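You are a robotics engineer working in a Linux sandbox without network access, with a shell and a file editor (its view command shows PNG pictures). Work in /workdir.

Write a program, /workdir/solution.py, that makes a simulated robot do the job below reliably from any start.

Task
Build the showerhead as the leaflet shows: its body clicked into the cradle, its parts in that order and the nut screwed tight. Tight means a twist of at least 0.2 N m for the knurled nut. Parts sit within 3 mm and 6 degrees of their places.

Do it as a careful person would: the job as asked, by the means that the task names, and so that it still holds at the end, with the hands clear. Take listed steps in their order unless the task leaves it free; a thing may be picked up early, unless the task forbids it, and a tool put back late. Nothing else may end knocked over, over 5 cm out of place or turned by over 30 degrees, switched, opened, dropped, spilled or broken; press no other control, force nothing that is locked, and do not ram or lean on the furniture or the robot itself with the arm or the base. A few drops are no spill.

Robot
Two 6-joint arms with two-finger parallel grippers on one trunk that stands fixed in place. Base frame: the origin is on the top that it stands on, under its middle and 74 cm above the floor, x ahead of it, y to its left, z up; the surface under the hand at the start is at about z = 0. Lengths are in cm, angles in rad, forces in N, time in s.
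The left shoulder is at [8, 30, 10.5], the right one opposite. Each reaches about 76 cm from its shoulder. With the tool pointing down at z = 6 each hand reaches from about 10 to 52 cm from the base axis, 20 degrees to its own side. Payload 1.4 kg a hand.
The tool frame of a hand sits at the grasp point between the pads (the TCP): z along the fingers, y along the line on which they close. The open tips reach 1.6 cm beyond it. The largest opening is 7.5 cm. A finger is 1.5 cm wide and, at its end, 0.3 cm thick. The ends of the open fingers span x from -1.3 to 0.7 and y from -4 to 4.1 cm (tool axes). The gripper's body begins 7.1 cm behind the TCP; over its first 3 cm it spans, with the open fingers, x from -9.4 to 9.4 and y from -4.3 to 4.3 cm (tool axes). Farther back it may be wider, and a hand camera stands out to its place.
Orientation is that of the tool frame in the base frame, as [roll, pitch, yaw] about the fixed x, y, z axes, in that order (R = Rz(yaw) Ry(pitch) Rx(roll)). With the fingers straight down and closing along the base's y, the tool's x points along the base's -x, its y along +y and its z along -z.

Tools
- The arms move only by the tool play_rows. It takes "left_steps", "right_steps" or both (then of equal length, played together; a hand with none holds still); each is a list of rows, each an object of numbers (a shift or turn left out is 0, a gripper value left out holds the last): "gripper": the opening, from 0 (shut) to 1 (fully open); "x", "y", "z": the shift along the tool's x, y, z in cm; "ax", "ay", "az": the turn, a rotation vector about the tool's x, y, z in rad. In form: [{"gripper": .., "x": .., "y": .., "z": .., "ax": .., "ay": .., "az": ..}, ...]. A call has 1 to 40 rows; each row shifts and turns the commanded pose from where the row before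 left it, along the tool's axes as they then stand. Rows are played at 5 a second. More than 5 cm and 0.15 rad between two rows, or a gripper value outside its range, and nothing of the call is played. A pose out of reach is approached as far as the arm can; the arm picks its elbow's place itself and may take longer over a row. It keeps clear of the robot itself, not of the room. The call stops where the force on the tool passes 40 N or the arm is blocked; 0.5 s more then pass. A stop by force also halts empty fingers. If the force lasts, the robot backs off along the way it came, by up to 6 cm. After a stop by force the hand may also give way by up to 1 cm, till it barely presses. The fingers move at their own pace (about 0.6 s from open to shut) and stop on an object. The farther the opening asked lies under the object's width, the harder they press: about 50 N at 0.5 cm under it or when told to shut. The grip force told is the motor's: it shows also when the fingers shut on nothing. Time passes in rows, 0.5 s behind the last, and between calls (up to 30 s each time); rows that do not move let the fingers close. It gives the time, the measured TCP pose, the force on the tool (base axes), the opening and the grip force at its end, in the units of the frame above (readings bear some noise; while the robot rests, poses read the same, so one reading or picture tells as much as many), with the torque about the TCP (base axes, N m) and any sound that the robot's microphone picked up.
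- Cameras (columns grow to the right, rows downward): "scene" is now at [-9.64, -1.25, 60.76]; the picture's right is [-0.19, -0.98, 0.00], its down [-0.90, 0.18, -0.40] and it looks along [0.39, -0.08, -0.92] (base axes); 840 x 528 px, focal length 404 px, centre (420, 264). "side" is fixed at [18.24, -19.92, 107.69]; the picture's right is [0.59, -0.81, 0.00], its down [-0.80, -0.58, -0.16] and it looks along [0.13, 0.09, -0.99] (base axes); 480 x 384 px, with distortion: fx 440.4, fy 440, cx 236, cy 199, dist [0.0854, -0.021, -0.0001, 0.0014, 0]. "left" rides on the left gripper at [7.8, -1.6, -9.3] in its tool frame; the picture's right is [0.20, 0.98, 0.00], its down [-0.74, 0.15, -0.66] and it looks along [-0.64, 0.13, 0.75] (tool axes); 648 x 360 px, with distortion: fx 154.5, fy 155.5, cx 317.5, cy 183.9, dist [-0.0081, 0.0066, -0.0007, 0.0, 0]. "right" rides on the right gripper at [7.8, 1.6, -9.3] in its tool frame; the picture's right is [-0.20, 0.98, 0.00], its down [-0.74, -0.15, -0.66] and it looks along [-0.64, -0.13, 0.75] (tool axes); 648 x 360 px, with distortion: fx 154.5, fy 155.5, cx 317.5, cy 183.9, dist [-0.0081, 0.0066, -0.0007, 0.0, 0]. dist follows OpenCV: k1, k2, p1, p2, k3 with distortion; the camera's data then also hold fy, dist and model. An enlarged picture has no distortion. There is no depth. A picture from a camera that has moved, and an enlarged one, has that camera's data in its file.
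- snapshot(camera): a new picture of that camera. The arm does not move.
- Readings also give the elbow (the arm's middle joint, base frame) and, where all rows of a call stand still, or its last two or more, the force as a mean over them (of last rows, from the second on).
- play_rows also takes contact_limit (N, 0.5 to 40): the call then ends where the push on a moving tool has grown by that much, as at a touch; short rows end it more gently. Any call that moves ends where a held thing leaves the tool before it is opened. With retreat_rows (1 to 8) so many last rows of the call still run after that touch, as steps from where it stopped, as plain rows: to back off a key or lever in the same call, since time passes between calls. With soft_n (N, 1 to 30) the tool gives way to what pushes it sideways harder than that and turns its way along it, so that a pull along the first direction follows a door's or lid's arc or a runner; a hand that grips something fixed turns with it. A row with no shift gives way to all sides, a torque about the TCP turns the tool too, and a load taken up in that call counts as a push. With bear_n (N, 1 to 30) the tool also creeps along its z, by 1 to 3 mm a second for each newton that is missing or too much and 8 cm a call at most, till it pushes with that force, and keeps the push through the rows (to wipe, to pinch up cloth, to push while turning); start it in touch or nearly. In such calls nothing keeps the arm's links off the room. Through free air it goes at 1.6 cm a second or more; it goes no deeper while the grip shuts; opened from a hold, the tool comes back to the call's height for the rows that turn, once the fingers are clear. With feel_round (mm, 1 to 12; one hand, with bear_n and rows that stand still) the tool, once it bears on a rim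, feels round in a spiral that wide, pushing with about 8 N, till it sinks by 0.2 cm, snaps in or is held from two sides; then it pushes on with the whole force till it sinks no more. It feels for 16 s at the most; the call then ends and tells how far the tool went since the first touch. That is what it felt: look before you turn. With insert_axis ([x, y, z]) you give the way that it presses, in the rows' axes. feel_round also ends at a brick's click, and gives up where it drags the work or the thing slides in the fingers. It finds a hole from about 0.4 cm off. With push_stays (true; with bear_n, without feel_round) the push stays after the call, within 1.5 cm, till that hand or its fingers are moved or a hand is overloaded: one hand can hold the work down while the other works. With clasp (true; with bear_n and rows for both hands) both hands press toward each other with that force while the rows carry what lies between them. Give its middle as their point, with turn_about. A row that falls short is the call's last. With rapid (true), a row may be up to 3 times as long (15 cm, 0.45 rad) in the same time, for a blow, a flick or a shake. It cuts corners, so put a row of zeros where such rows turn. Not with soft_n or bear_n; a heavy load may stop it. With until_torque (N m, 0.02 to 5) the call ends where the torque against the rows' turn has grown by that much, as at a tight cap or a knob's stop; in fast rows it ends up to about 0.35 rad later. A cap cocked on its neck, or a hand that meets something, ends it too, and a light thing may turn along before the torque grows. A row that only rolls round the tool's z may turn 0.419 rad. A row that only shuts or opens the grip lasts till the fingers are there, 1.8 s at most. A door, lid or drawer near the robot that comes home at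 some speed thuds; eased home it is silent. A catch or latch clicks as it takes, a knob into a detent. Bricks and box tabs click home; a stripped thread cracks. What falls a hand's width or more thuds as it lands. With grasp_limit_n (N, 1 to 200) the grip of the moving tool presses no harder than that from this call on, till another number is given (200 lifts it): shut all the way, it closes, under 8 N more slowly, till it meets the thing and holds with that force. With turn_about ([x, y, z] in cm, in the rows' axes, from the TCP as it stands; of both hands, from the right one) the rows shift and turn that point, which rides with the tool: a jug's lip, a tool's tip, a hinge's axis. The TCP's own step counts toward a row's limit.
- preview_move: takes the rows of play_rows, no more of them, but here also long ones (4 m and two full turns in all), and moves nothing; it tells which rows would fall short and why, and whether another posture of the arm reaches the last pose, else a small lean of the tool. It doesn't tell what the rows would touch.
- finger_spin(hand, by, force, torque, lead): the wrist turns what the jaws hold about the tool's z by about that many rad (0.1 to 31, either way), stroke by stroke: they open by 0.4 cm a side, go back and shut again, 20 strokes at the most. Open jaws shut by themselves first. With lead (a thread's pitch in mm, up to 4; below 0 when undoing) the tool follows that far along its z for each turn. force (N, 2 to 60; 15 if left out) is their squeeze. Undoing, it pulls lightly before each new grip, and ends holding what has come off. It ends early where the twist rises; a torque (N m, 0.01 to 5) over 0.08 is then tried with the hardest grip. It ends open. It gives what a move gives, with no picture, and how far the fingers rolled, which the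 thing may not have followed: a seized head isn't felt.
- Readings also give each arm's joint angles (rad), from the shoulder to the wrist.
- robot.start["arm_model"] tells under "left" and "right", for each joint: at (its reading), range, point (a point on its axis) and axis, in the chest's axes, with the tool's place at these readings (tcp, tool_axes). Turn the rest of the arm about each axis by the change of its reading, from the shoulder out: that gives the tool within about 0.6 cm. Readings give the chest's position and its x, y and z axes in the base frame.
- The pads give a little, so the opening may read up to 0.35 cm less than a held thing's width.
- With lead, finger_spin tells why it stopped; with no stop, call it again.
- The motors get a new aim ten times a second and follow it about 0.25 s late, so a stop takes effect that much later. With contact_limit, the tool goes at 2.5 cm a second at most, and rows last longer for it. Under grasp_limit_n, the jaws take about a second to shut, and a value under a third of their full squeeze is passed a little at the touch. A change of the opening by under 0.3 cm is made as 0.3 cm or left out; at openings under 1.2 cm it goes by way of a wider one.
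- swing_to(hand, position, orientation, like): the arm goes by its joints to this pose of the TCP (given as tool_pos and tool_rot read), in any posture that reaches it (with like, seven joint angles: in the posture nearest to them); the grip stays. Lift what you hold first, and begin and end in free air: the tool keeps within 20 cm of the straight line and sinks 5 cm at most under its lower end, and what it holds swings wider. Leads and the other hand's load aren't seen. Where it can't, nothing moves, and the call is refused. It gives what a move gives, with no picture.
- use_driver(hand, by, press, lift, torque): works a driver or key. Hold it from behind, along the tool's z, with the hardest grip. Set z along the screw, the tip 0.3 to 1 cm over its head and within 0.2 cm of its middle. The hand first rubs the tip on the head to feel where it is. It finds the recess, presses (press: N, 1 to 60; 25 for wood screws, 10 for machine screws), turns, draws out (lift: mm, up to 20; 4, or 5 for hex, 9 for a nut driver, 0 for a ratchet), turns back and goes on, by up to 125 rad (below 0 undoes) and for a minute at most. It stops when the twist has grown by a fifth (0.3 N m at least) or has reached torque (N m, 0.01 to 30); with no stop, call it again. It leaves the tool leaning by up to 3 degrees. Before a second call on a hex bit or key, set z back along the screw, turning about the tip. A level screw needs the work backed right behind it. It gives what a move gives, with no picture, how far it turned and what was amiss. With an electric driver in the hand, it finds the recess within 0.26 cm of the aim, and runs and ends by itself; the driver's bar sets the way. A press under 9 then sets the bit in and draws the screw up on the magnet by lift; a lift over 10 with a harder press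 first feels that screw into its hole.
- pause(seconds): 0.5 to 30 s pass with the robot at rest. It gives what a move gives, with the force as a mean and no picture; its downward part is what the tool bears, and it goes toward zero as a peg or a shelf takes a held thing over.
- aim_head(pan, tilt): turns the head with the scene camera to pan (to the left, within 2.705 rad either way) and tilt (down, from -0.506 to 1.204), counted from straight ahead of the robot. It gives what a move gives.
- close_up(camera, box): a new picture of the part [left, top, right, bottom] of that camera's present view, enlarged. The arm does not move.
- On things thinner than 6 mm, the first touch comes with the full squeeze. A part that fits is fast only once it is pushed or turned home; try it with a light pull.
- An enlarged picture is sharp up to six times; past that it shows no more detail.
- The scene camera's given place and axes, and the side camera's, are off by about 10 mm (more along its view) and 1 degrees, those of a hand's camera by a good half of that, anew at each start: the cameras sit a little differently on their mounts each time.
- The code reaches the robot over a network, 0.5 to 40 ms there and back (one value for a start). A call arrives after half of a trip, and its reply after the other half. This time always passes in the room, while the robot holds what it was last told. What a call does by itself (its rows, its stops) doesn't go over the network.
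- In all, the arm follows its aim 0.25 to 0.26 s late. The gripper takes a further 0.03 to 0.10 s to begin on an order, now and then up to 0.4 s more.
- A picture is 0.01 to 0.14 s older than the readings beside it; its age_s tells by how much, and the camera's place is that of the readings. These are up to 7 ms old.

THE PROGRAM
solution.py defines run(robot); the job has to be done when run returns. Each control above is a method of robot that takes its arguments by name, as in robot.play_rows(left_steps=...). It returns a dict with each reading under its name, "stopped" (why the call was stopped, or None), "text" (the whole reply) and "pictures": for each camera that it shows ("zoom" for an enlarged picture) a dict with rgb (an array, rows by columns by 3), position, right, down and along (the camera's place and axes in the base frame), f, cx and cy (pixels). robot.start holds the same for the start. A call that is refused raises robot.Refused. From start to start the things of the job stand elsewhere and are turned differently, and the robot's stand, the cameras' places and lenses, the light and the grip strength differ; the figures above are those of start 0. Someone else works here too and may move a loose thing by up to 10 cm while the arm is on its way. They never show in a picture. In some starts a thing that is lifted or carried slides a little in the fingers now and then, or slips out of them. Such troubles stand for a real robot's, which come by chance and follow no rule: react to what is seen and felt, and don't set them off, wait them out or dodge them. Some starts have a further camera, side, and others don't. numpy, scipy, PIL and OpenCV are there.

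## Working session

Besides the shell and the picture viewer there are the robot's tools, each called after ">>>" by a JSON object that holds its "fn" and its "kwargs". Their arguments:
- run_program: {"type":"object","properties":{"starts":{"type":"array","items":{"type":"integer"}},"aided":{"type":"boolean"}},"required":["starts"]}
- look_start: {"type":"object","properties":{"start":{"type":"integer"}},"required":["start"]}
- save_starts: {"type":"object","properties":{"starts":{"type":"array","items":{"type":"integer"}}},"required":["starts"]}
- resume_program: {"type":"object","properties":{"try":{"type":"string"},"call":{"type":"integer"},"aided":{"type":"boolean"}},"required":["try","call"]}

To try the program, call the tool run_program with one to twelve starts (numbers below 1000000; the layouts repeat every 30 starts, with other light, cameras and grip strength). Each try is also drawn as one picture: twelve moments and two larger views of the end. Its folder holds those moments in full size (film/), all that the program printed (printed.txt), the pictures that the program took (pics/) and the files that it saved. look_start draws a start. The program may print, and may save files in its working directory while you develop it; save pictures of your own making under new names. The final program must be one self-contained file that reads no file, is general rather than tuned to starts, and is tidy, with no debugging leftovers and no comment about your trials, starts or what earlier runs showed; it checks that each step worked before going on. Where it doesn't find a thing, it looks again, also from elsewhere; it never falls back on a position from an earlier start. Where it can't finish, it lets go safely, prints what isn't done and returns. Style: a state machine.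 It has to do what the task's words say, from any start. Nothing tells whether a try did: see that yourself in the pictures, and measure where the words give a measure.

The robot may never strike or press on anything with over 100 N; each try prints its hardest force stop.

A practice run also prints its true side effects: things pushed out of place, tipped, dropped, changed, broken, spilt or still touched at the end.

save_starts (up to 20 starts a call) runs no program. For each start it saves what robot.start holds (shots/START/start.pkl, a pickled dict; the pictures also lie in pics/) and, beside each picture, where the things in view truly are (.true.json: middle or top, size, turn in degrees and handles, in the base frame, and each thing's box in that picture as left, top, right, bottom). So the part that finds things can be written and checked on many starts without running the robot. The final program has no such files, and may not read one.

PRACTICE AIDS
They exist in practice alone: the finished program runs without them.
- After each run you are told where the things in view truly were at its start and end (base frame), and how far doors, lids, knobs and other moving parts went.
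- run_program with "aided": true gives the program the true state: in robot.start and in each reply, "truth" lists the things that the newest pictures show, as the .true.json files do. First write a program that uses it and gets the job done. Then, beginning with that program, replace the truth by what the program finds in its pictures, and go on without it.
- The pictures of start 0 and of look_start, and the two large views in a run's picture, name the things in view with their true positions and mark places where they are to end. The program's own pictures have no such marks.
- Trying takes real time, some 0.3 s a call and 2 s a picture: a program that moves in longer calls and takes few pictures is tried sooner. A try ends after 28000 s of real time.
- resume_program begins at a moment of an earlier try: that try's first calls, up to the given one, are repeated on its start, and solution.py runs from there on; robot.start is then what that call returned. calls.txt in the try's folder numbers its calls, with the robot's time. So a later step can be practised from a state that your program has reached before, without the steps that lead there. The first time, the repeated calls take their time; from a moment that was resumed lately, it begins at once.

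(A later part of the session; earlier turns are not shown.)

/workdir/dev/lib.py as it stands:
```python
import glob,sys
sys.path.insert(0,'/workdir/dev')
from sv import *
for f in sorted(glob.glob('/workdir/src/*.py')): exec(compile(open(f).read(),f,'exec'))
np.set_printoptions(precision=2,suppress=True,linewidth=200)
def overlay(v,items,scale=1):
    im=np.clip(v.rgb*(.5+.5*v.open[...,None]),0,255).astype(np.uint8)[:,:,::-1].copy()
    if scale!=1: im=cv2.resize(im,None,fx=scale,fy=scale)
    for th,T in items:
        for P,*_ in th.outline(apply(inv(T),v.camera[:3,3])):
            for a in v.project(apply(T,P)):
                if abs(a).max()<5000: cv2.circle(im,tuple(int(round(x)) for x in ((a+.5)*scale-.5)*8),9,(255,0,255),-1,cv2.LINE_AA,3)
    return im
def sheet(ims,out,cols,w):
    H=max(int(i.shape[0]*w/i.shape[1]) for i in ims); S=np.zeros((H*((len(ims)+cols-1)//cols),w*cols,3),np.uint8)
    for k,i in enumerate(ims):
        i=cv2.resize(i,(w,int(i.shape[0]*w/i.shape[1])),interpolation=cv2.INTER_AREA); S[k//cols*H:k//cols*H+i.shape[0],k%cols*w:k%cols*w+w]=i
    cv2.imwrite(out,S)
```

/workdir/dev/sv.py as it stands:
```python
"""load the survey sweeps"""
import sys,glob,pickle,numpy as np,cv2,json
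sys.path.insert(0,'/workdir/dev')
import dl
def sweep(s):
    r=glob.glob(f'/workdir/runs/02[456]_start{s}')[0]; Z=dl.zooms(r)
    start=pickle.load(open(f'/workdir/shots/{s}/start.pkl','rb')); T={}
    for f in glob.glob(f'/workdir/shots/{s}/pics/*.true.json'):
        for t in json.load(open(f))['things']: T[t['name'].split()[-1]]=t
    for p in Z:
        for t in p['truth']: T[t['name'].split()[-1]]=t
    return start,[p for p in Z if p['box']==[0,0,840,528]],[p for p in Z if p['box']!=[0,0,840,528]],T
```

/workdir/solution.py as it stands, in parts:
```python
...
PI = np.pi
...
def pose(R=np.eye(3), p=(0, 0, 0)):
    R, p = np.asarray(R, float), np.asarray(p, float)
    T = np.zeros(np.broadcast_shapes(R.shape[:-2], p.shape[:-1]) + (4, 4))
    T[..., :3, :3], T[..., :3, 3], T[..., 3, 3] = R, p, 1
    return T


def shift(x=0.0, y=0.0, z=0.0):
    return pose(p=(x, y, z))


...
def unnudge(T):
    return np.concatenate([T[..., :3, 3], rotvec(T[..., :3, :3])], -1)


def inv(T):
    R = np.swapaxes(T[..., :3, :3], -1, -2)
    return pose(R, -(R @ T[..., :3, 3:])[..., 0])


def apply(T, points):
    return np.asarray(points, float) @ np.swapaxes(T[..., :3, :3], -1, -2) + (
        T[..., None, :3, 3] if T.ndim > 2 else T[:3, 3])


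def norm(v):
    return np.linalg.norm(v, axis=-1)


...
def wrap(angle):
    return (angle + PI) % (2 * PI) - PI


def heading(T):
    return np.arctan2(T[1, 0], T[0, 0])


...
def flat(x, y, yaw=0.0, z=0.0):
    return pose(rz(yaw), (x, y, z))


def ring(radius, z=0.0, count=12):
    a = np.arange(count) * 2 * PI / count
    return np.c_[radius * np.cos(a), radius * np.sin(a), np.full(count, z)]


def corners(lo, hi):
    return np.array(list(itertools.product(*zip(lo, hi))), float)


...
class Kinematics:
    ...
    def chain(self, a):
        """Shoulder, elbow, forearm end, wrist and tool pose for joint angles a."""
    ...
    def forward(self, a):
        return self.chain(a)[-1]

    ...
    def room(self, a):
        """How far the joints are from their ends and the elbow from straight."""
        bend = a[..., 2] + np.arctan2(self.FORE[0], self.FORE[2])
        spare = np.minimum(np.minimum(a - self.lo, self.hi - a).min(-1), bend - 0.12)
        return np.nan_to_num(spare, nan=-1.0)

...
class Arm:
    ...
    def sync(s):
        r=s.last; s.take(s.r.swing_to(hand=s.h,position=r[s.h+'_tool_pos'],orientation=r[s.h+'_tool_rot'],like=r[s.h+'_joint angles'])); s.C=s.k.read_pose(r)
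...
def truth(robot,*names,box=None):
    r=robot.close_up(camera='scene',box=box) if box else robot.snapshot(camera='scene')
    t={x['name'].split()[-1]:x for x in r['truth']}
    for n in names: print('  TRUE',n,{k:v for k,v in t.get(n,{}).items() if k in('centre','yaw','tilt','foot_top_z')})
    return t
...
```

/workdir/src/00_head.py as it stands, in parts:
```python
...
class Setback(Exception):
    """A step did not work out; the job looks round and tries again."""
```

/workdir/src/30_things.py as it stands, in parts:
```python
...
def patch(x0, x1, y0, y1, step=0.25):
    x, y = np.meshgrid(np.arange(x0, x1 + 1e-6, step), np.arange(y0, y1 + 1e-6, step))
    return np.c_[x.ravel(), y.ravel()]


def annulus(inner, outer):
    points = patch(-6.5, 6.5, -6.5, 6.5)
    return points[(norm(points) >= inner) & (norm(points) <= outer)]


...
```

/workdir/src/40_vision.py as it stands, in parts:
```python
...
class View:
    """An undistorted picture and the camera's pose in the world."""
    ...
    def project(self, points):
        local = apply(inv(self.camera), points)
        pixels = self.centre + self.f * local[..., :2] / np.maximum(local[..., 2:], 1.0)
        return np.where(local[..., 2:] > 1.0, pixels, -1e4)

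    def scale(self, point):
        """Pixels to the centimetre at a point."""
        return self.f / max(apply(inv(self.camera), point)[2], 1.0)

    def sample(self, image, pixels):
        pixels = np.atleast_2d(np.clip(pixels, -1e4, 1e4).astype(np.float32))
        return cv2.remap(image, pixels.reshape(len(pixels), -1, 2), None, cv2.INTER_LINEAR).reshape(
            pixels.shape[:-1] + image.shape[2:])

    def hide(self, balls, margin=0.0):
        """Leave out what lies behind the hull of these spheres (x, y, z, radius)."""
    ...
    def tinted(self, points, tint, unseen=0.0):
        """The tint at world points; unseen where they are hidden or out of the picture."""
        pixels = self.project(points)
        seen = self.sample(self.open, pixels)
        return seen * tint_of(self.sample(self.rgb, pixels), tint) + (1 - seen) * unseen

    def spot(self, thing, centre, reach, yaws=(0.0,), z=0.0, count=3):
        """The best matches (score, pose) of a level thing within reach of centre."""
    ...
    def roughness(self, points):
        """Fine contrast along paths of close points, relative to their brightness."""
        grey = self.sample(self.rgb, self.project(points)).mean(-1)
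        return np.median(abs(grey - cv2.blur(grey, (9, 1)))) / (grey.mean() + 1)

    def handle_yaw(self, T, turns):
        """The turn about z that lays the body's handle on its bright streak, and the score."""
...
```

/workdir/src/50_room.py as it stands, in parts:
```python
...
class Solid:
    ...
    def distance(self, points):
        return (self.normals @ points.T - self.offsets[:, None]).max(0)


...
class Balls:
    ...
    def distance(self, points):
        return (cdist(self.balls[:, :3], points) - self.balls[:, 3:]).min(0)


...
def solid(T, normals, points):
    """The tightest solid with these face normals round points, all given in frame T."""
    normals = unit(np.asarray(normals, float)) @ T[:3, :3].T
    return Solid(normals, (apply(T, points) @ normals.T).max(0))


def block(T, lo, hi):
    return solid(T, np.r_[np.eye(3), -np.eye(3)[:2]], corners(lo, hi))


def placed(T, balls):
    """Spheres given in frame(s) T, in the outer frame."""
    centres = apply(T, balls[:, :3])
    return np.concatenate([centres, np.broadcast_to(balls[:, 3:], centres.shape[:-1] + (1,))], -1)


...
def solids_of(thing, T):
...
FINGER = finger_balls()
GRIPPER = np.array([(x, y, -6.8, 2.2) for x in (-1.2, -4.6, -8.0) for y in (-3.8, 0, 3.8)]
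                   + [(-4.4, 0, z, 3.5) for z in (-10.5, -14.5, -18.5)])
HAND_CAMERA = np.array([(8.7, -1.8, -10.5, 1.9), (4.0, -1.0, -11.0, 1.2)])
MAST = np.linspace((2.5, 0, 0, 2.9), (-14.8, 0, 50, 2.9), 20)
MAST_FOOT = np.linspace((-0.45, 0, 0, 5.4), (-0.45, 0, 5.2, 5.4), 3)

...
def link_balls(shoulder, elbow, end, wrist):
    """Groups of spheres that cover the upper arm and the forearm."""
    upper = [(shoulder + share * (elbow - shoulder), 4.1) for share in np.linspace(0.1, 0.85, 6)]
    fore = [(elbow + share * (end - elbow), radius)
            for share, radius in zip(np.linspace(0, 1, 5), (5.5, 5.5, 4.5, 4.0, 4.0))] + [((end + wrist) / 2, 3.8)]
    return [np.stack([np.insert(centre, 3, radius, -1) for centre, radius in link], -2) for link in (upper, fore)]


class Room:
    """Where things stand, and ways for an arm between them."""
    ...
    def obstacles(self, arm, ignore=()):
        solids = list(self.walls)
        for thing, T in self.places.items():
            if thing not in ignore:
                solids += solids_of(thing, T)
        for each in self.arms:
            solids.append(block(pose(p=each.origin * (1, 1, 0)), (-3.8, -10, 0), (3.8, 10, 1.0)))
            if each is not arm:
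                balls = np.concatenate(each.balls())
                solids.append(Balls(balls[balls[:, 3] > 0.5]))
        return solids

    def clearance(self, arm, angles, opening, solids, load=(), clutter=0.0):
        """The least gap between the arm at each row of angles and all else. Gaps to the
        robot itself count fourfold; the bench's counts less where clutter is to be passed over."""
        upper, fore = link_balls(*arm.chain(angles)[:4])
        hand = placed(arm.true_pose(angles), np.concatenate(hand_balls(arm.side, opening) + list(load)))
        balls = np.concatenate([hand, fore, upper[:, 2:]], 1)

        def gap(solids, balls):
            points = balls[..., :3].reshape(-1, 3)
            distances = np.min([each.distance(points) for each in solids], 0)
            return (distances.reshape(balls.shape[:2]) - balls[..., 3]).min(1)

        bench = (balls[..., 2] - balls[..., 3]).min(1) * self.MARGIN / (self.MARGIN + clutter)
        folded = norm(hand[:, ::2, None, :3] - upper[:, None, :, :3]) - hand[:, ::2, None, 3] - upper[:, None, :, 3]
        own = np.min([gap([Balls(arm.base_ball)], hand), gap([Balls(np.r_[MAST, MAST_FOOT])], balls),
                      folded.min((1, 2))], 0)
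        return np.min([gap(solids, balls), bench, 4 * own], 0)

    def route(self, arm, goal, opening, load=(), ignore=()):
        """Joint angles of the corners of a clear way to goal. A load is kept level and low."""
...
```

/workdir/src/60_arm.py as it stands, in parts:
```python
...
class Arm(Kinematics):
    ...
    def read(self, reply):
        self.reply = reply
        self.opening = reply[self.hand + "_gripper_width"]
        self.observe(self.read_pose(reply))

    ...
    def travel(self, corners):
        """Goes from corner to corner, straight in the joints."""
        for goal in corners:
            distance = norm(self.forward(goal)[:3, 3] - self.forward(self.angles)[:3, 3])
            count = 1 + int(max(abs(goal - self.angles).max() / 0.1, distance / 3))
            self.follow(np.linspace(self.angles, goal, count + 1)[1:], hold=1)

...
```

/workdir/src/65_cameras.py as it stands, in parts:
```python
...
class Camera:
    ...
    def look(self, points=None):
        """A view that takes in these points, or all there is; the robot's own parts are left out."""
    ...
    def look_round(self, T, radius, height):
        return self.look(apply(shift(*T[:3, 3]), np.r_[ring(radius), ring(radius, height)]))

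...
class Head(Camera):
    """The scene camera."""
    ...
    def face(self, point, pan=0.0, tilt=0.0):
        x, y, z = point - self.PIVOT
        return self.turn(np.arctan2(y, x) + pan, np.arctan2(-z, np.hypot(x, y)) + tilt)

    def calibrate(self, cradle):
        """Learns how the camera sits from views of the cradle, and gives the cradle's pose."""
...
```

```bash
cd /workdir; python - <<'EOF'
p='/workdir/src/50_room.py'; s=open(p).read()
s=s.replace('''        robot itself count fourfold; the bench's counts less where clutter is to be passed over."""''','''        robot itself count fourfold. The gap to the bench counts less where clutter is to be
        passed over; else the fingers may come down to it."""''')
s=s.replace('''        bench = (balls[..., 2] - balls[..., 3]).min(1) * self.MARGIN / (self.MARGIN + clutter)
''','''        heights = (balls[..., 2] - balls[..., 3])[:, 0 if clutter else 2 * len(FINGER):]
        bench = heights.min(1) * self.MARGIN / (self.MARGIN + clutter)
''')
s=s.replace("MAST = np.linspace((2.5, 0, 0, 2.9), (-14.8, 0, 50, 2.9), 20)","MAST = np.r_[np.linspace((2.5, 0, 0, 2.9), (-14.8, 0, 50, 2.9), 20), [(-13, 0, 59, 9)]]")
s=s.replace('''            solids.append(block(pose(p=each.origin * (1, 1, 0)), (-3.8, -10, 0), (3.8, 10, 1.0)))
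''','''            solids.append(block(shift(*each.origin[:2]), *BASE_PLATE))
''')
s=s.replace('''MAST_FOOT = np''','''BASE_PLATE = (-3.8, -10, 0), (3.8, 10, 1.0)
MAST_FOOT = np''')
open(p,'w').write(s)
EOF
cat > src/70_survey.py <<'EOF'
# ---------------------------------------------------------- finding things

def cloud(T, points):
    """Points in frame T as spheres without size."""
    return np.c_[apply(T, points), np.zeros(len(points))]


def mesh_contrast(view, T):
    """High for the strainer's mesh, low for the filter's smooth face."""
    return view.roughness(apply(T, np.array([ring(radius, 0.8, 300) for radius in (1.3, 1.6, 1.9)])))


class Survey:
    """Finds the cradle, the leaflet, the wall and the loose parts."""

    PATCH = 16.0
    MESH = 0.006

    def __init__(self, rig, room):
        self.rig, self.room, self.head = rig, room, Head(rig)
        self.cells = self.unseen = np.zeros((0, 3))

    def panorama(self):
        return [self.head.turn(pan, 1.1) for pan in (0, -1.2, 1.2)]

    def best_in(self, views, thing, reach, yaws):
        score, T = max((view.spot(thing, (30, 0), reach, yaws, count=1)[0] for view in views), key=lambda m: m[0])
        if score < 0.4:
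            raise Setback(f"the {thing.name} is not in sight")
        return T

    def find_cradle(self):
        cradle = self.head.calibrate(self.best_in(self.panorama(), CRADLE, 40, np.arange(24) * PI / 24))
        self.head.face(apply(cradle, (CRADLE.MIDDLE, 0, 0)))
        view = self.head.look(apply(cradle, corners(CRADLE.LO - 2, CRADLE.HI + 4)))

        def pegs(T):
            spots = [np.c_[annulus(0, 1.1) + (CRADLE.PEG, y), np.full(len(annulus(0, 1.1)), 2.6)]
                     for y in (-CRADLE.PEG, CRADLE.PEG)]
            grey = view.sample(view.rgb, view.project(apply(T, np.array(spots)))).mean(-1)
            return (grey.std(1) / grey.mean(1)).min()

        self.room.places[CRADLE] = max(cradle, cradle @ flat(2 * CRADLE.MIDDLE, 0, PI), key=pegs)

    def find_leaflet(self):
        """Finds the leaflet's stand, and the wall where the bench ends behind it."""
        views, cradle = self.panorama(), self.room.places[CRADLE]
        stand = self.best_in(views, LEAFLET, 55, np.arange(72) * PI / 36)
        self.head.face(stand[:3, 3])
        view = self.head.look(apply(stand, corners((-25, -14, 0), (25, 0, 13))))
        stand = self.room.places[LEAFLET] = view.fit(LEAFLET, stand, [1.5, 1.5, 0, 0, 0, 0.08], 2.0).pose
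        behind = cradle if apply(inv(cradle), stand[:3, 3])[1] > 0 else cradle @ flat(0, 0, PI)
        back = apply(inv(behind) @ stand, [(-21, LEAFLET.BACK, 0), (21, LEAFLET.BACK, 0)])[:, 1].max()
        strips = np.stack(np.meshgrid(np.arange(-60, 60.0), back + np.arange(0, 10, 0.5), [0]), -1)[:, :, 0]
        bench = np.max([view.tinted(apply(behind, strips), "bench") for view in views], 0).mean(1)
        wall = back + 0.5 * (bench > 0.5 * bench[0]).sum()
        self.room.walls = [solid(behind, [(0, -1, 0)], [(0, wall, 0)])]
        cells = np.insert(patch(-25, 90, -75, 75, 4.0), 2, 0, 1)
        within = cdist(cells, [arm.origin for arm in self.rig.arms]).min(1) < 80
        self.cells = cells[within & (self.room.walls[0].distance(cells) > 0)
                           & (solids_of(LEAFLET, stand)[0].distance(cells) > 0)]

    def mask_fixtures(self, view):
        view.hide(cloud(self.room.places[LEAFLET], [LEAFLET.face(x, z) for x in (-21, 21) for z in (0, 26.5)]))
        for arm in self.rig.arms:
            view.hide(cloud(shift(*arm.origin[:2]), corners(*BASE_PLATE)))
            view.hide(np.array([[*arm.origin[:2], z, 4.0] for z in (3, 11)]))
        return view

    def examine(self, camera, part, guess):
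        """A close look at what may be a part: how sure it is, and the part's pose."""
        view = camera.look_round(guess, part.radius + 2.5, part.height)
        score, T = view.spot(part, guess[:2, 3], 1.5, z=guess[2, 3], count=1)[0]
        fit = view.fit(part, T, [0.5, 0.5, 0.15, 0.005, 0.005, 0], 0.7)
        T = flat(*fit.pose[:2, 3], heading(guess), fit.pose[2, 3])
        if part in (STRAINER, FILTER) and (mesh_contrast(view, T) > self.MESH) != (part is STRAINER):
            score = 0.0
        return np.sqrt(score) * fit.share, T

    def aim_handle(self, camera, T, span):
        """The body's pose with its handle's direction found within span of the guess."""
        view = camera.look(apply(T, np.r_[ring(BODY.radius), ring(21.0, 2.0, 60)[abs(wrap(np.arange(60) * PI / 30)) < span + 0.2]]))
        turn, score = view.handle_yaw(T, np.arange(-span, span, 0.01))
        return score, T @ flat(0, 0, turn)

    def scan(self, camera, parts, centre, reach):
        """Looks for parts near a place, notes those it finds and gives the view."""
        view = self.mask_fixtures(camera.look_round(shift(*centre[:2]), 1.4 * reach + 5, 5.0))
        for part in parts:
            for score, guess in view.spot(part, centre, reach):
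                if score > 0.2:
                    sureness, T = self.examine(camera, part, guess)
                    if sureness > 0.55 and part is BODY:
                        sureness, T = self.aim_handle(camera, T, PI)
                        sureness += 0.2
                    if sureness > 0.55:
                        self.room.places[part] = T
                        break
        return view

    def missing(self, parts):
        return [part for part in parts if part not in self.room.places]

    def sweep(self, parts):
        """Scans patch after patch of the bench that has not been seen yet."""
        left = self.unseen
        while len(left) and self.missing(parts):
            near = abs(left[:, None, :2] - left[None, :, :2]).max(-1) <= self.PATCH
            best = (near.sum(1) / (30 + norm(left - self.room.places[CRADLE][:3, 3]))).argmax()
            self.head.face(left[best])
            view = self.scan(self.head, self.missing(parts), left[best], self.PATCH + 2)
            around = view.project(self.unseen[:, None] + ring(4.0, count=6))
            seen = ((view.sample(view.open, around) > 0.5).all(1)
                    & (abs(self.unseen - left[best]).max(1) <= self.PATCH))
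            self.unseen, left = self.unseen[~seen], left[~near[best]]

    def search(self, parts):
        """Finds parts anywhere, with the arms moved aside this way and that."""
        self.unseen = self.cells
        for attempt in range(4):
            if not self.missing(parts) or not len(self.unseen):
                break
            if attempt:
                for arm in self.rig.arms:
                    self.stand_aside(arm, self.unseen)
            self.sweep(parts)

    def locate(self, part):
        """Where a loose part lies now."""
        last = self.room.places.pop(part, None)
        if last is not None:
            self.head.face(last[:3, 3])
            self.scan(self.head, [part], last[:3, 3], 13.0)
        self.search([part])
        if part not in self.room.places:
            raise Setback(f"the {part.name} is not in sight")
        return self.room.places[part]

    def stand_aside(self, arm, points):
        """Parks an arm where it hides and overhangs as few of these points as it can."""
        postures = np.array([(swivel, lift, elbow, min(-0.2, -0.3 - lift - elbow), 0, 0)
                             for swivel in np.linspace(-2.4, 2.4, 25)
                             for lift in (-0.7, -0.35, 0, 0.3) for elbow in (-0.5, -0.15, 0.2, 0.5)])
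        gaps = self.room.clearance(arm, postures, arm.FULL_OPENING, self.room.obstacles(arm), clutter=BODY.TIP)
        postures = postures[gaps > self.room.MARGIN + 0.5]
        balls = np.concatenate(link_balls(*arm.chain(postures)[:4]) + [
            placed(arm.forward(postures), np.r_[GRIPPER, [(0, 0, -2, 4)]])], 1)
        eye = self.head.pose[:3, 3]
        growth = eye[2] / np.maximum(eye[2] - balls[..., 2:3], 5)
        shadows = (balls - np.r_[eye, 0]) * growth + np.r_[eye, 0]
        costs = np.array([(cdist(shadow[:, :2], points[:, :2]) < shadow[:, 3:] + 3).any(0).mean()
                          + 0.5 * (cdist(above[:, :2], points[:, :2]) < above[:, 3:] + 8).any(0).mean()
                          for shadow, above in zip(shadows, balls)])
        costs += 0.0003 * norm((postures - arm.angles) * self.room.LEVERS)
        for posture in postures[costs.argsort()[:3]]:
            try:
                return arm.travel(self.room.route(arm, posture, arm.opening))
            except Setback:
                continue

    def park(self, arm):
        """Takes an arm away from the work."""
        cradle = self.room.places[CRADLE][:3, 3]
        work = self.cells[(norm(self.cells - cradle) < 30) | (abs(self.cells[:, 1]) < 20) & (self.cells[:, 0] < 35)]
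        loose = [T[:3, 3] + ring(5.0) for thing, T in self.room.places.items() if thing in STEPS]
        self.stand_aside(arm, np.concatenate([work] + loose))


EOF
cat > dev/hooks.py <<'EOF'


# ------------------------------------------------------------- dev hooks
import pickle, time, traceback
np.set_printoptions(precision=2,suppress=True,linewidth=200)
class Rec:
    def __init__(s,robot): s.r=robot; s.log=[('start',{},{k:v for k,v in robot.start.items() if k!='pictures'})]; s.start=robot.start; s.Refused=robot.Refused; s.truth={}; s.npic=0; s.clock=0
    def __getattr__(s,n):
        def f(**k):
            r=getattr(s.r,n)(**k)
            e={a:b for a,b in r.items() if a!='pictures'}; s.clock=r.get('clock',s.clock)
            for t in r.get('truth') or []: s.truth[t['name'].split()[-1]]=t
            s.log.append((n,k,e)); return r
        return f
    def save(s): pickle.dump(s.log,open('log.pkl','wb')); pickle.dump(VIEWS,open('views.pkl','wb'))
REC=None; VIEWS=[]
def say(*a): print('[%d %.0f]'%(len(REC.log)-1,REC.clock),*a,flush=True)
def true_pose_of(part):
    t=REC.truth.get(part.name)
    if t is None: return None
    c=np.array(t['centre'],float); yaw=np.radians(t.get('yaw',0))
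    if part is BODY: c[:2]-=7.6*np.array([np.cos(yaw),np.sin(yaw)])
    return flat(c[0],c[1],yaw,t['foot_top_z'][0])
def versus(part,T):
    P=true_pose_of(part)
    if P is None: return '%s'%T[:3,3]
    return '%s err %s'%(T[:3,3],T[:3,3]-P[:3,3])+(' yaw %.1f'%np.degrees(wrap(heading(T)-heading(P))) if part is BODY else '')+(' tilt %s'%REC.truth[part.name].get('tilt') if REC.truth[part.name].get('tilt') else '')
def spy(cls,name,after):
    old=getattr(cls,name)
    def new(*a,**k):
        r=old(*a,**k); after(r,*a,**k); return r
    setattr(cls,name,new)
def _look(v,cam,*a,**k):
    VIEWS.append(dict(call=len(REC.log)-1,cam=cam.name,camera=v.camera,gains=cam.gains,open=np.packbits(v.open>.5),shape=v.open.shape,truth=REC.log[-1][2].get('truth'))); v.call=len(REC.log)-1
spy(Camera,'look',_look)
def _examine(r,self,camera,part,guess): say('  examine',camera.name,part.name,'%.2f'%r[0],versus(part,r[1]))
spy(Survey,'examine',_examine)
spy(Survey,'aim_handle',lambda r,self,camera,T,span:say('  handle',camera.name,'%.2f'%r[0],versus(BODY,r[1])))
_mc=mesh_contrast
def mesh_contrast(view,T):
    r=_mc(view,T); P=[norm(T[:2,3]-true_pose_of(p)[:2,3]) if true_pose_of(p) is not None else 99 for p in (STRAINER,FILTER)]
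    say('  mesh %.4f'%r,'is',('strainer','filter')[int(np.argmin(P))] if min(P)<2 else '-','scale %.0f'%view.scale(T[:3,3])); return r
spy(Camera,'sight_cradle',lambda r,cam,guess,doubt:say('  sight',cam.name,'%.2f'%r[1].share,(lambda d:(d[:3],np.degrees(d[3:])))(unnudge(inv(guess)@r[1].pose))))
spy(Survey,'stand_aside',lambda r,self,arm,p:say('  aside',arm.hand,arm.angles))
spy(Head,'calibrate',lambda r,self,c:say('head seat',self.seat[:3],np.degrees(self.seat[3:]),'cradle',r[:2,3],'%.1f'%np.degrees(heading(r))))
def run(robot):
    global REC
    REC=Rec(robot); t=time.time()
    try: go(REC)
    except Exception: traceback.print_exc(); print(traceback.format_exc())
    finally: REC.save(); say('wall %.0f cpu %.0f'%(time.time()-t,time.process_time()))
EOF
cat > dev/mk.py <<'EOF'
"""mk.py [experiment.py]: src + hooks + experiment -> solution.py; without arguments the clean program"""
import sys,glob
src=''.join(open(f).read() for f in sorted(glob.glob('/workdir/src/*.py'))).rstrip()+'\n'
if len(sys.argv)>1: src+=open('/workdir/dev/hooks.py').read()+''.join(open(f).read() for f in sys.argv[1:])
compile(src,'solution.py','exec'); open('/workdir/solution.py','w').write(src); print(len(src.split('\n')),'lines')
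EOF
cat > dev/x1.py <<'EOF'
def go(robot):
    rig=Rig(robot); room=Room(rig.arms); sv=Survey(rig,room)
    for arm in rig.arms: arm.sync()
    sv.find_cradle(); say('CRADLE',room.places[CRADLE][:2,3],np.degrees(heading(room.places[CRADLE])))
    sv.find_leaflet(); t=robot.truth['leaflet']; L=room.places[LEAFLET]
    say('LEAFLET err',L[:2,3]-t['centre'][:2],np.degrees(heading(L))-t['yaw'],'wall',room.walls[0].distance(room.places[CRADLE][None,:3,3]),'side',apply(inv(room.places[CRADLE]),L[:3,3]))
    for arm in rig.arms: sv.park(arm)
    sv.search(STEPS)
    for p in STEPS: say('FOUND' if p in room.places else 'MISSING',p.name,versus(p,room.places[p]) if p in room.places else true_pose_of(p))
    pickle.dump({k.name:v for k,v in room.places.items()}|{'wall':(room.walls[0].normals,room.walls[0].offsets)},open('places.pkl','wb'))
EOF
python dev/mk.py dev/x1.py
```

```text
1321 lines
```

>>> {"fn": "run_program", "kwargs": {"starts": [0,13,14], "aided": true}}

```text
start 0: the program ran to its end; ended at 84 s after 117 calls; force stops 0; side effects: none; picture: runs/027_start0/film.png
truly, at the start (base frame, cm): mesh strainer middle [6.7, 13.9, 0.4], turned -21.0 degrees; pleated filter middle [14.6, -16.9, 0.5], turned 162.0 degrees; bead cartridge middle [45.4, -5.6, 0.5], turned 143.0 degrees; spray rotor middle [-8.8, -6.6, 0.4], turned -126.0 degrees; spindle seal middle [13.3, 5.4, 0.4], turned 75.0 degrees; spray plate middle [40.0, 7.5, 0.8], turned 65.0 degrees; showerhead body middle [49.1, -35.4, 3.5], turned -100.0 degrees; knurled nut middle [32.3, 13.0, 0.7], turned -42.0 degrees; showerhead leaflet middle [56.0, 17.1, 13.3], turned -44.0 degrees
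truly, at the end (base frame, cm): mesh strainer middle [6.7, 13.9, 0.4], turned -21.0 degrees; pleated filter middle [14.6, -16.9, 0.5], turned 162.0 degrees; bead cartridge middle [45.4, -5.6, 0.5], turned 143.0 degrees; spray rotor middle [-8.8, -6.6, 0.4], turned -126.0 degrees; spindle seal middle [13.3, 5.4, 0.4], turned 75.0 degrees; spray plate middle [40.0, 7.5, 0.8], turned 65.0 degrees; showerhead body middle [49.1, -35.4, 3.5], turned -100.0 degrees; knurled nut middle [32.3, 13.0, 0.7], turned -42.0 degrees
rray([ 0.88,  0.33, -0.42]))
[17 13]   sight scene 0.97 (array([0.27, 0.92, 0.92]), array([ 0.25, -0.56, -0.42]))
[20 15]   sight scene 1.00 (array([-1.64,  1.61,  0.85]), array([ 0.86, -0.01, -0.45]))
[23 17]   sight scene 0.97 (array([0.02, 1.36, 0.76]), array([ 0.46, -0.39, -0.51]))
[23 17] head seat [-1.39  0.41  1.37] [ 0.67 -0.38 -0.13] cradle [ 32.67 -10.13] 134.9
[26 18] CRADLE [23.43 -0.87] -45.05079843877513
[35 30] LEAFLET err [ 0.25 -0.08] -0.09847971570667369 wall [50.36] side [10.53 35.86 -0.  ]
[37 34]   aside left [ 0.6  -0.    0.21 -0.5   0.   -0.  ]
[38 36]   aside right [-0.8   0.32 -0.52 -0.19 -0.    0.01]
[42 38]   mesh 0.0998 is strainer scale 41
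[42 38]   examine scene strainer 1.00 [ 6.8  13.67  0.15] err [ 0.1  -0.23  0.15]
[43 38]   mesh 0.1358 is strainer scale 40
[43 38]   examine scene filter 0.00 [ 6.78 13.67 -0.04] err [-7.82 30.57 -0.04]
[44 38]   mesh 0.0014 is filter scale 42
[44 38]   examine scene filter 0.99 [ 14.76 -17.2   -0.11] err [ 0.16 -0.3  -0.11]
[45 38]   examine scene rotor 0.03 [32.28 14.35 -0.01] err [41.08 20.95 -0.01]
[46 38]   examine scene seal 0.87 [13.47  5.17 -0.09] err [ 0.17 -0.23 -0.09]
[47 38]   examine scene plate 0.93 [40.27  7.33 -0.16] err [ 0.27 -0.17 -0.16]
[48 38]   examine scene nut 0.85 [32.43 12.81  0.01] err [ 0.13 -0.19  0.01]
[58 44]   examine scene body 0.91 [ 50.39 -28.07   0.03] err [-0.03 -0.16  0.03] yaw 100.0
[59 44]   handle scene 0.92 [ 50.39 -28.07   0.03] err [-0.03 -0.16  0.03] yaw -4.4
[60 44]   examine scene cartridge 0.99 [45.58 -5.8  -0.1 ] err [ 0.18 -0.2  -0.1 ]
[88 62]   examine scene rotor 0.03 [32.34 14.38 -0.01] err [41.14 20.98 -0.01]
[101 68]   examine scene rotor 0.01 [32.41 14.56 -0.  ] err [41.21 21.16 -0.  ]
[112 78]   aside left [ 2.4   0.3  -0.14 -0.46 -0.   -0.  ]
[113 83]   aside right [-2.4   0.32 -0.49 -0.2   0.01  0.  ]
[117 84]   examine scene rotor 0.64 [-8.69 -6.87  0.04] err [ 0.11 -0.27  0.04]
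[117 84] FOUND body [ 50.39 -28.07   0.03] err [-0.03 -0.16  0.03] yaw -4.4
[117 84] FOUND strainer [ 6.8  13.67  0.15] err [ 0.1  -0.23  0.15]
[117 84] FOUND filter [ 14.76 -17.2   -0.11] err [ 0.16 -0.3  -0.11]
[117 84] FOUND cartridge [45.58 -5.8  -0.1 ] err [ 0.18 -0.2  -0.1 ]
[117 84] FOUND rotor [-8.69 -6.87  0.04] err [ 0.11 -0.27  0.04]
[117 84] FOUND seal [13.47  5.17 -0.09] err [ 0.17 -0.23 -0.09]
[117 84] FOUND plate [40.27  7.33 -0.16] err [ 0.27 -0.17 -0.16]
[117 84] FOUND nut [32.43 12.81  0.01] err [ 0.13 -0.19  0.01]
[117 84] wall 133 cpu 9

start 13: the program ran to its end; ended at 46 s after 64 calls; force stops 0; side effects: none; picture: runs/027_start13/film.png
truly, at the start (base frame, cm): mesh strainer middle [18.4, -10.4, 0.4], turned 3.0 degrees; pleated filter middle [34.6, -30.0, 0.5], turned 70.0 degrees; bead cartridge middle [17.0, 13.3, 0.5], turned 168.0 degrees; spray rotor middle [51.2, -22.8, 0.4], turned 162.0 degrees; spindle seal middle [25.4, -11.1, 0.4], turned 158.0 degrees; spray plate middle [36.0, 1.8, 0.8], turned 168.0 degrees; showerhead body middle [78.7, -23.8, 3.5], turned -88.0 degrees; knurled nut middle [53.9, 2.7, 0.7], turned 42.0 degrees; showerhead leaflet middle [58.4, 28.0, 13.3], turned 1.0 degrees
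truly, at the end (base frame, cm): mesh strainer middle [18.4, -10.4, 0.4], turned 3.0 degrees; pleated filter middle [34.6, -30.0, 0.5], turned 70.0 degrees; bead cartridge middle [17.0, 13.3, 0.5], turned 168.0 degrees; spray rotor middle [51.2, -22.8, 0.4], turned 162.0 degrees; spindle seal middle [25.4, -11.1, 0.4], turned 158.0 degrees; spray plate middle [36.0, 1.8, 0.8], turned 168.0 degrees; showerhead body middle [78.7, -23.8, 3.5], turned -88.0 degrees; knurled nut middle [53.9, 2.7, 0.7], turned 42.0 degrees
e 0.95 (array([ 0.58, -0.05, -1.47]), array([ 0.07, -0.16,  0.15]))
[14 12]   sight scene 0.92 (array([ 1.53, -1.11, -1.95]), array([ 0.25, -0.9 ,  0.42]))
[17 14]   sight scene 0.96 (array([ 0.75,  0.88, -1.28]), array([ 0.21, -0.08,  0.07]))
[20 16]   sight scene 0.94 (array([ 1.08, -0.62, -1.92]), array([ 0.14, -0.58,  0.25]))
[23 18]   sight scene 0.95 (array([ 0.6 ,  0.34, -1.5 ]), array([0.09, 0.01, 0.05]))
[23 18] head seat [-0.38 -1.75 -0.02] [0.04 0.13 0.04] cradle [42.17 -9.03] -0.0
[26 19] CRADLE [42.17 -9.03] -0.03401248281395805
[35 31] LEAFLET err [0.08 0.23] -0.4234674999898982 wall [51.14] side [16.28 37.27 -0.  ]
[36 34]   aside left [-0.15 -0.71 -0.15 -0.2  -0.04 -0.03]
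[37 37]   aside right [-1.    0.31 -0.5  -0.2  -0.01 -0.01]
[41 38]   mesh 0.0009 is filter scale 45
[41 38]   examine scene strainer 0.00 [ 35.01 -30.26   0.04] err [ 16.61 -19.86   0.04]
[42 38]   mesh 0.0058 is - scale 44
[42 38]   examine scene strainer 0.00 [34.36  1.67  0.03] err [15.96 12.07  0.03]
[43 38]   mesh 0.0056 is - scale 45
[43 38]   examine scene strainer 0.00 [36.09  3.46 -0.  ] err [17.69 13.86 -0.  ]
[44 38]   mesh 0.0009 is filter scale 44
[44 38]   examine scene filter 1.00 [ 34.93 -30.18  -0.05] err [ 0.33 -0.18 -0.05]
[45 38]   examine scene rotor 0.87 [ 51.63 -22.86  -0.09] err [ 0.43 -0.06 -0.09]
[46 38]   examine scene seal 0.88 [ 25.71 -11.16  -0.04] err [ 0.31 -0.06 -0.04]
[47 38]   examine scene plate 0.91 [36.34  1.82 -0.06] err [ 0.34  0.02 -0.06]
[48 38]   examine scene nut 0.81 [54.11  2.7   0.01] err [0.21 0.   0.01]
[52 41]   mesh 0.1179 is strainer scale 43
[52 41]   examine scene strainer 1.00 [ 18.67 -10.49   0.1 ] err [ 0.27 -0.09  0.1 ]
[59 44]   examine scene cartridge 0.95 [17.22 13.65  0.09] err [0.22 0.35 0.09]
[63 46]   examine scene body 0.90 [ 78.7  -16.24   0.03] err [ 0.27 -0.03  0.03] yaw 88.0
[64 46]   handle scene 0.90 [ 78.7  -16.24   0.03] err [ 0.27 -0.03  0.03] yaw -6.6
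[64 46] FOUND body [ 78.7  -16.24   0.03] err [ 0.27 -0.03  0.03] yaw -6.6
[64 46] FOUND strainer [ 18.67 -10.49   0.1 ] err [ 0.27 -0.09  0.1 ]
[64 46] FOUND filter [ 34.93 -30.18  -0.05] err [ 0.33 -0.18 -0.05]
[64 46] FOUND cartridge [17.22 13.65  0.09] err [0.22 0.35 0.09]
[64 46] FOUND rotor [ 51.63 -22.86  -0.09] err [ 0.43 -0.06 -0.09]
[64 46] FOUND seal [ 25.71 -11.16  -0.04] err [ 0.31 -0.06 -0.04]
[64 46] FOUND plate [36.34  1.82 -0.06] err [ 0.34  0.02 -0.06]
[64 46] FOUND nut [54.11  2.7   0.01] err [0.21 0.   0.01]
[64 46] wall 79 cpu 7

start 14: the program ran to its end; ended at 60 s after 110 calls; force stops 0; side effects: none; picture: runs/027_start14/film.png
truly, at the start (base frame, cm): mesh strainer middle [9.4, 7.4, 0.4], turned 166.0 degrees; pleated filter middle [9.2, -7.2, 0.5], turned -59.0 degrees; bead cartridge middle [19.8, 16.5, 0.5], turned -141.0 degrees; spray rotor middle [18.3, -28.3, 0.4], turned -38.0 degrees; spindle seal middle [50.6, -22.2, 0.4], turned -148.0 degrees; spray plate middle [50.7, -36.3, 0.8], turned 177.0 degrees; showerhead body middle [26.2, -44.3, 3.5], turned 170.0 degrees; knurled nut middle [42.7, -9.2, 0.7], turned 73.0 degrees; showerhead leaflet middle [65.0, -8.4, 13.3], turned -91.0 degrees
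truly, at the end (base frame, cm): mesh strainer middle [9.4, 7.4, 0.4], turned 166.0 degrees; pleated filter middle [9.2, -7.2, 0.5], turned -59.0 degrees; bead cartridge middle [19.8, 16.5, 0.5], turned -141.0 degrees; spray rotor middle [18.3, -28.3, 0.4], turned -38.0 degrees; spindle seal middle [50.6, -22.2, 0.4], turned -148.0 degrees; spray plate middle [50.7, -36.3, 0.8], turned 177.0 degrees; showerhead body middle [26.2, -44.3, 3.5], turned 170.0 degrees; knurled nut middle [42.7, -9.2, 0.7], turned 73.0 degrees
 0.0082 is - scale 45
[59 39]   examine scene filter 0.00 [ 34.82 -50.97   0.  ] err [ 25.62 -43.77   0.  ]
[60 39]   examine scene seal 0.08 [ 32.85 -49.35  -0.  ] err [-17.75 -27.15  -0.  ]
[61 39]   examine scene plate 0.49 [ 37.13 -48.59  -0.02] err [-13.57 -12.29  -0.02]
[62 39]   examine scene plate 0.87 [ 51.01 -36.5   -0.05] err [ 0.31 -0.2  -0.05]
[66 42]   mesh 0.0028 is filter scale 41
[66 42]   examine scene strainer 0.00 [ 9.18 -7.31 -0.01] err [ -0.22 -14.71  -0.01]
[67 42]   mesh 0.1283 is strainer scale 39
[67 42]   examine scene strainer 1.00 [9.53 7.22 0.18] err [ 0.13 -0.18  0.18]
[68 42]   mesh 0.0027 is filter scale 40
[68 42]   examine scene filter 1.00 [ 9.47 -7.33 -0.1 ] err [ 0.27 -0.13 -0.1 ]
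[69 42]   examine scene seal 0.08 [  3.73 -21.09  -0.  ] err [-46.87   1.11  -0.  ]
[70 42]   examine scene seal 0.05 [  8.61 -21.09   0.01] err [-41.99   1.11   0.01]
[74 44]   examine scene cartridge 0.93 [19.98 16.47 -0.05] err [ 0.18 -0.03 -0.05]
[75 44]   examine scene seal 0.33 [11.49 30.2   0.01] err [-39.11  52.4    0.01]
[79 46]   examine scene seal 0.01 [  4.29 -38.44  -0.02] err [-46.31 -16.24  -0.02]
[83 49]   examine scene seal 0.27 [12.42 30.11  0.  ] err [-38.18  52.31   0.  ]
[84 49]   examine scene seal 0.22 [ 3.47 20.99 -0.  ] err [-47.13  43.19  -0.  ]
[85 49]   examine scene seal 0.24 [ 8.42 20.97 -0.01] err [-42.18  43.17  -0.01]
[92 53]   examine scene seal 0.10 [80.79 16.84 -0.  ] err [30.19 39.04 -0.  ]
[93 53]   examine scene seal 0.00 [55.25 40.75  0.  ] err [ 4.65 62.95  0.  ]
[94 53]   examine scene seal 0.00 [55.   12.25  0.  ] err [ 4.4  34.45  0.  ]
[101 56]   examine scene seal 0.21 [ 3.51 38.85 -0.  ] err [-47.09  61.05  -0.  ]
[105 58]   examine scene seal 0.00 [55. 40.  0.] err [ 4.4 62.2  0. ]
[106 58]   examine scene seal 0.00 [47.25 44.    0.  ] err [-3.35 66.2   0.  ]
[110 60]   examine scene seal 0.93 [ 50.89 -22.3   -0.03] err [ 0.29 -0.1  -0.03]
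[110 60] FOUND body [ 33.95 -45.78   0.05] err [ 0.27 -0.16  0.05] yaw -2.8
[110 60] FOUND strainer [9.53 7.22 0.18] err [ 0.13 -0.18  0.18]
[110 60] FOUND filter [ 9.47 -7.33 -0.1 ] err [ 0.27 -0.13 -0.1 ]
[110 60] FOUND cartridge [19.98 16.47 -0.05] err [ 0.18 -0.03 -0.05]
[110 60] FOUND rotor [ 18.54 -28.43  -0.08] err [ 0.24 -0.13 -0.08]
[110 60] FOUND seal [ 50.89 -22.3   -0.03] err [ 0.29 -0.1  -0.03]
[110 60] FOUND plate [ 51.01 -36.5   -0.05] err [ 0.31 -0.2  -0.05]
[110 60] FOUND nut [42.87 -9.3  -0.  ] err [ 0.17 -0.1  -0.  ]
[110 60] wall 110 cpu 9
```

```bash
cd /workdir; python - <<'EOF'
p='dev/hooks.py'; s=open(p).read()
s=s.replace("def say(*a): print('[%d %.0f]'%(len(REC.log)-1,REC.clock),*a,flush=True)","def say(*a): print('[%d %.0f]'%(len(REC.log)-1,REC.clock),*a,file=open('say.txt','a'),flush=True)")
s=s.replace("except Exception: traceback.print_exc(); print(traceback.format_exc())","except Exception: say(traceback.format_exc()); print('CRASH')")
open(p,'w').write(s)
EOF
cat >> dev/lib.py <<'EOF'
import json,os
def rundir(r,s=None): return glob.glob(f'/workdir/runs/{int(r):03d}_start{"*" if s is None else s}')[0]
_V={}
def views_of(run):
    if run not in _V: _V[run]={v['call']:v for v in pickle.load(open(run+'/views.pkl','rb'))}
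    return _V[run]
def load_view(run,call):
    m=views_of(run)[call]; f=f'{run}/pics/{call:03d}_zoom'; p=json.load(open(f+'.json')); p['rgb']=cv2.imread(f+'.png')[:,:,::-1].copy()
    v=View(p,m['camera'],m['gains']); v.open=np.unpackbits(m['open'])[:np.prod(m['shape'])].reshape(m['shape']).astype(np.float32)
    v.truth={t['name'].split()[-1]:t for t in m['truth'] or []}; v.name=m['cam']; v.call=call; return v
def true_pose(t):
    c=np.array(t['centre'],float); yaw=np.radians(t.get('yaw',0))
    if 'body' in t['name']: c[:2]-=7.6*np.array([np.cos(yaw),np.sin(yaw)])
    return flat(c[0],c[1],yaw,t['foot_top_z'][0])
def label(im,t): cv2.putText(im,str(t),(5,int(im.shape[1]/16)),0,im.shape[1]/500,(0,0,255),2); return im
def dots(im,v,P,c=(0,0,255)):
    for a in v.project(P).reshape(-1,2):
        if abs(a).max()<5000: cv2.circle(im,tuple(int(round(x*8)) for x in a),12,c,-1,cv2.LINE_AA,3)
    return im
EOF
cat > dev/show.py <<'EOF'
"""show.py cols width run:start:call,call ..."""
from lib import *
ims=[]
for a in sys.argv[3:]:
    r,s,calls=a.split(':')
    for c in calls.split(','): ims.append(label(overlay(load_view(rundir(r,s),int(c)),[]),f'{s}:{c}'))
sheet(ims,'/workdir/tmp/a.png',int(sys.argv[1]),int(sys.argv[2]))
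EOF
cd dev; grep -n "handle\|^\[5[0-8]" ../runs/027_start14/printed.txt | cut -c1-110; python show.py 3 520 27:0:59,117 27:13:64 27:14:$(python -c "
from lib import *
V=views_of(rundir(27,14)); print(','.join(str(c) for c in V if c in(41,54,55,56,82,83))[:8])")
```

```text
23:[52 39]   examine scene body 0.93 [ 33.95 -45.78   0.05] err [ 0.27 -0.16  0.05] yaw -170.0
24:[53 39]   handle scene 0.95 [ 33.95 -45.78   0.05] err [ 0.27 -0.16  0.05] yaw -2.8
25:[54 39]   mesh 0.0114 is - scale 46
26:[54 39]   examine scene strainer 0.32 [ 48.78 -35.85   0.02] err [ 39.38 -43.25   0.02]
27:[55 39]   mesh 0.0070 is - scale 46
28:[55 39]   examine scene strainer 0.11 [ 39.44 -46.3   -0.01] err [ 30.04 -53.7   -0.01]
29:[56 39]   mesh 0.0097 is - scale 45
30:[56 39]   examine scene strainer 0.14 [ 34.99 -51.09   0.02] err [ 25.59 -58.49   0.02]
31:[57 39]   mesh 0.0127 is - scale 45
32:[57 39]   examine scene filter 0.00 [ 48.21 -36.52   0.02] err [ 39.01 -29.32   0.02]
33:[58 39]   mesh 0.0077 is - scale 46
34:[58 39]   examine scene filter 0.00 [ 38.64 -45.5   -0.01] err [ 29.44 -38.3   -0.01]Traceback (most recent call last):
  File "/workdir/dev/show.py", line 6, in <module>
    for c in calls.split(','): ims.append(label(overlay(load_view(rundir(r,s),int(c)),[]),f'{s}:{c}'))
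                                                        ~~~~~~~~~^^^^^^^^^^^^^^^^^^^^
  File "/workdir/dev/lib.py", line 26, in load_view
    m=views_of(run)[call]; f=f'{run}/pics/{call:03d}_zoom'; p=json.load(open(f+'.json')); p['rgb']=cv2.imread(f+'.png')[:,:,::-1].copy()
                                                                        ~~~~^^^^^^^^^^^
FileNotFoundError: [Errno 2] No such file or directory: '/workdir/runs/027_start14/pics/041_zoom.json'
```

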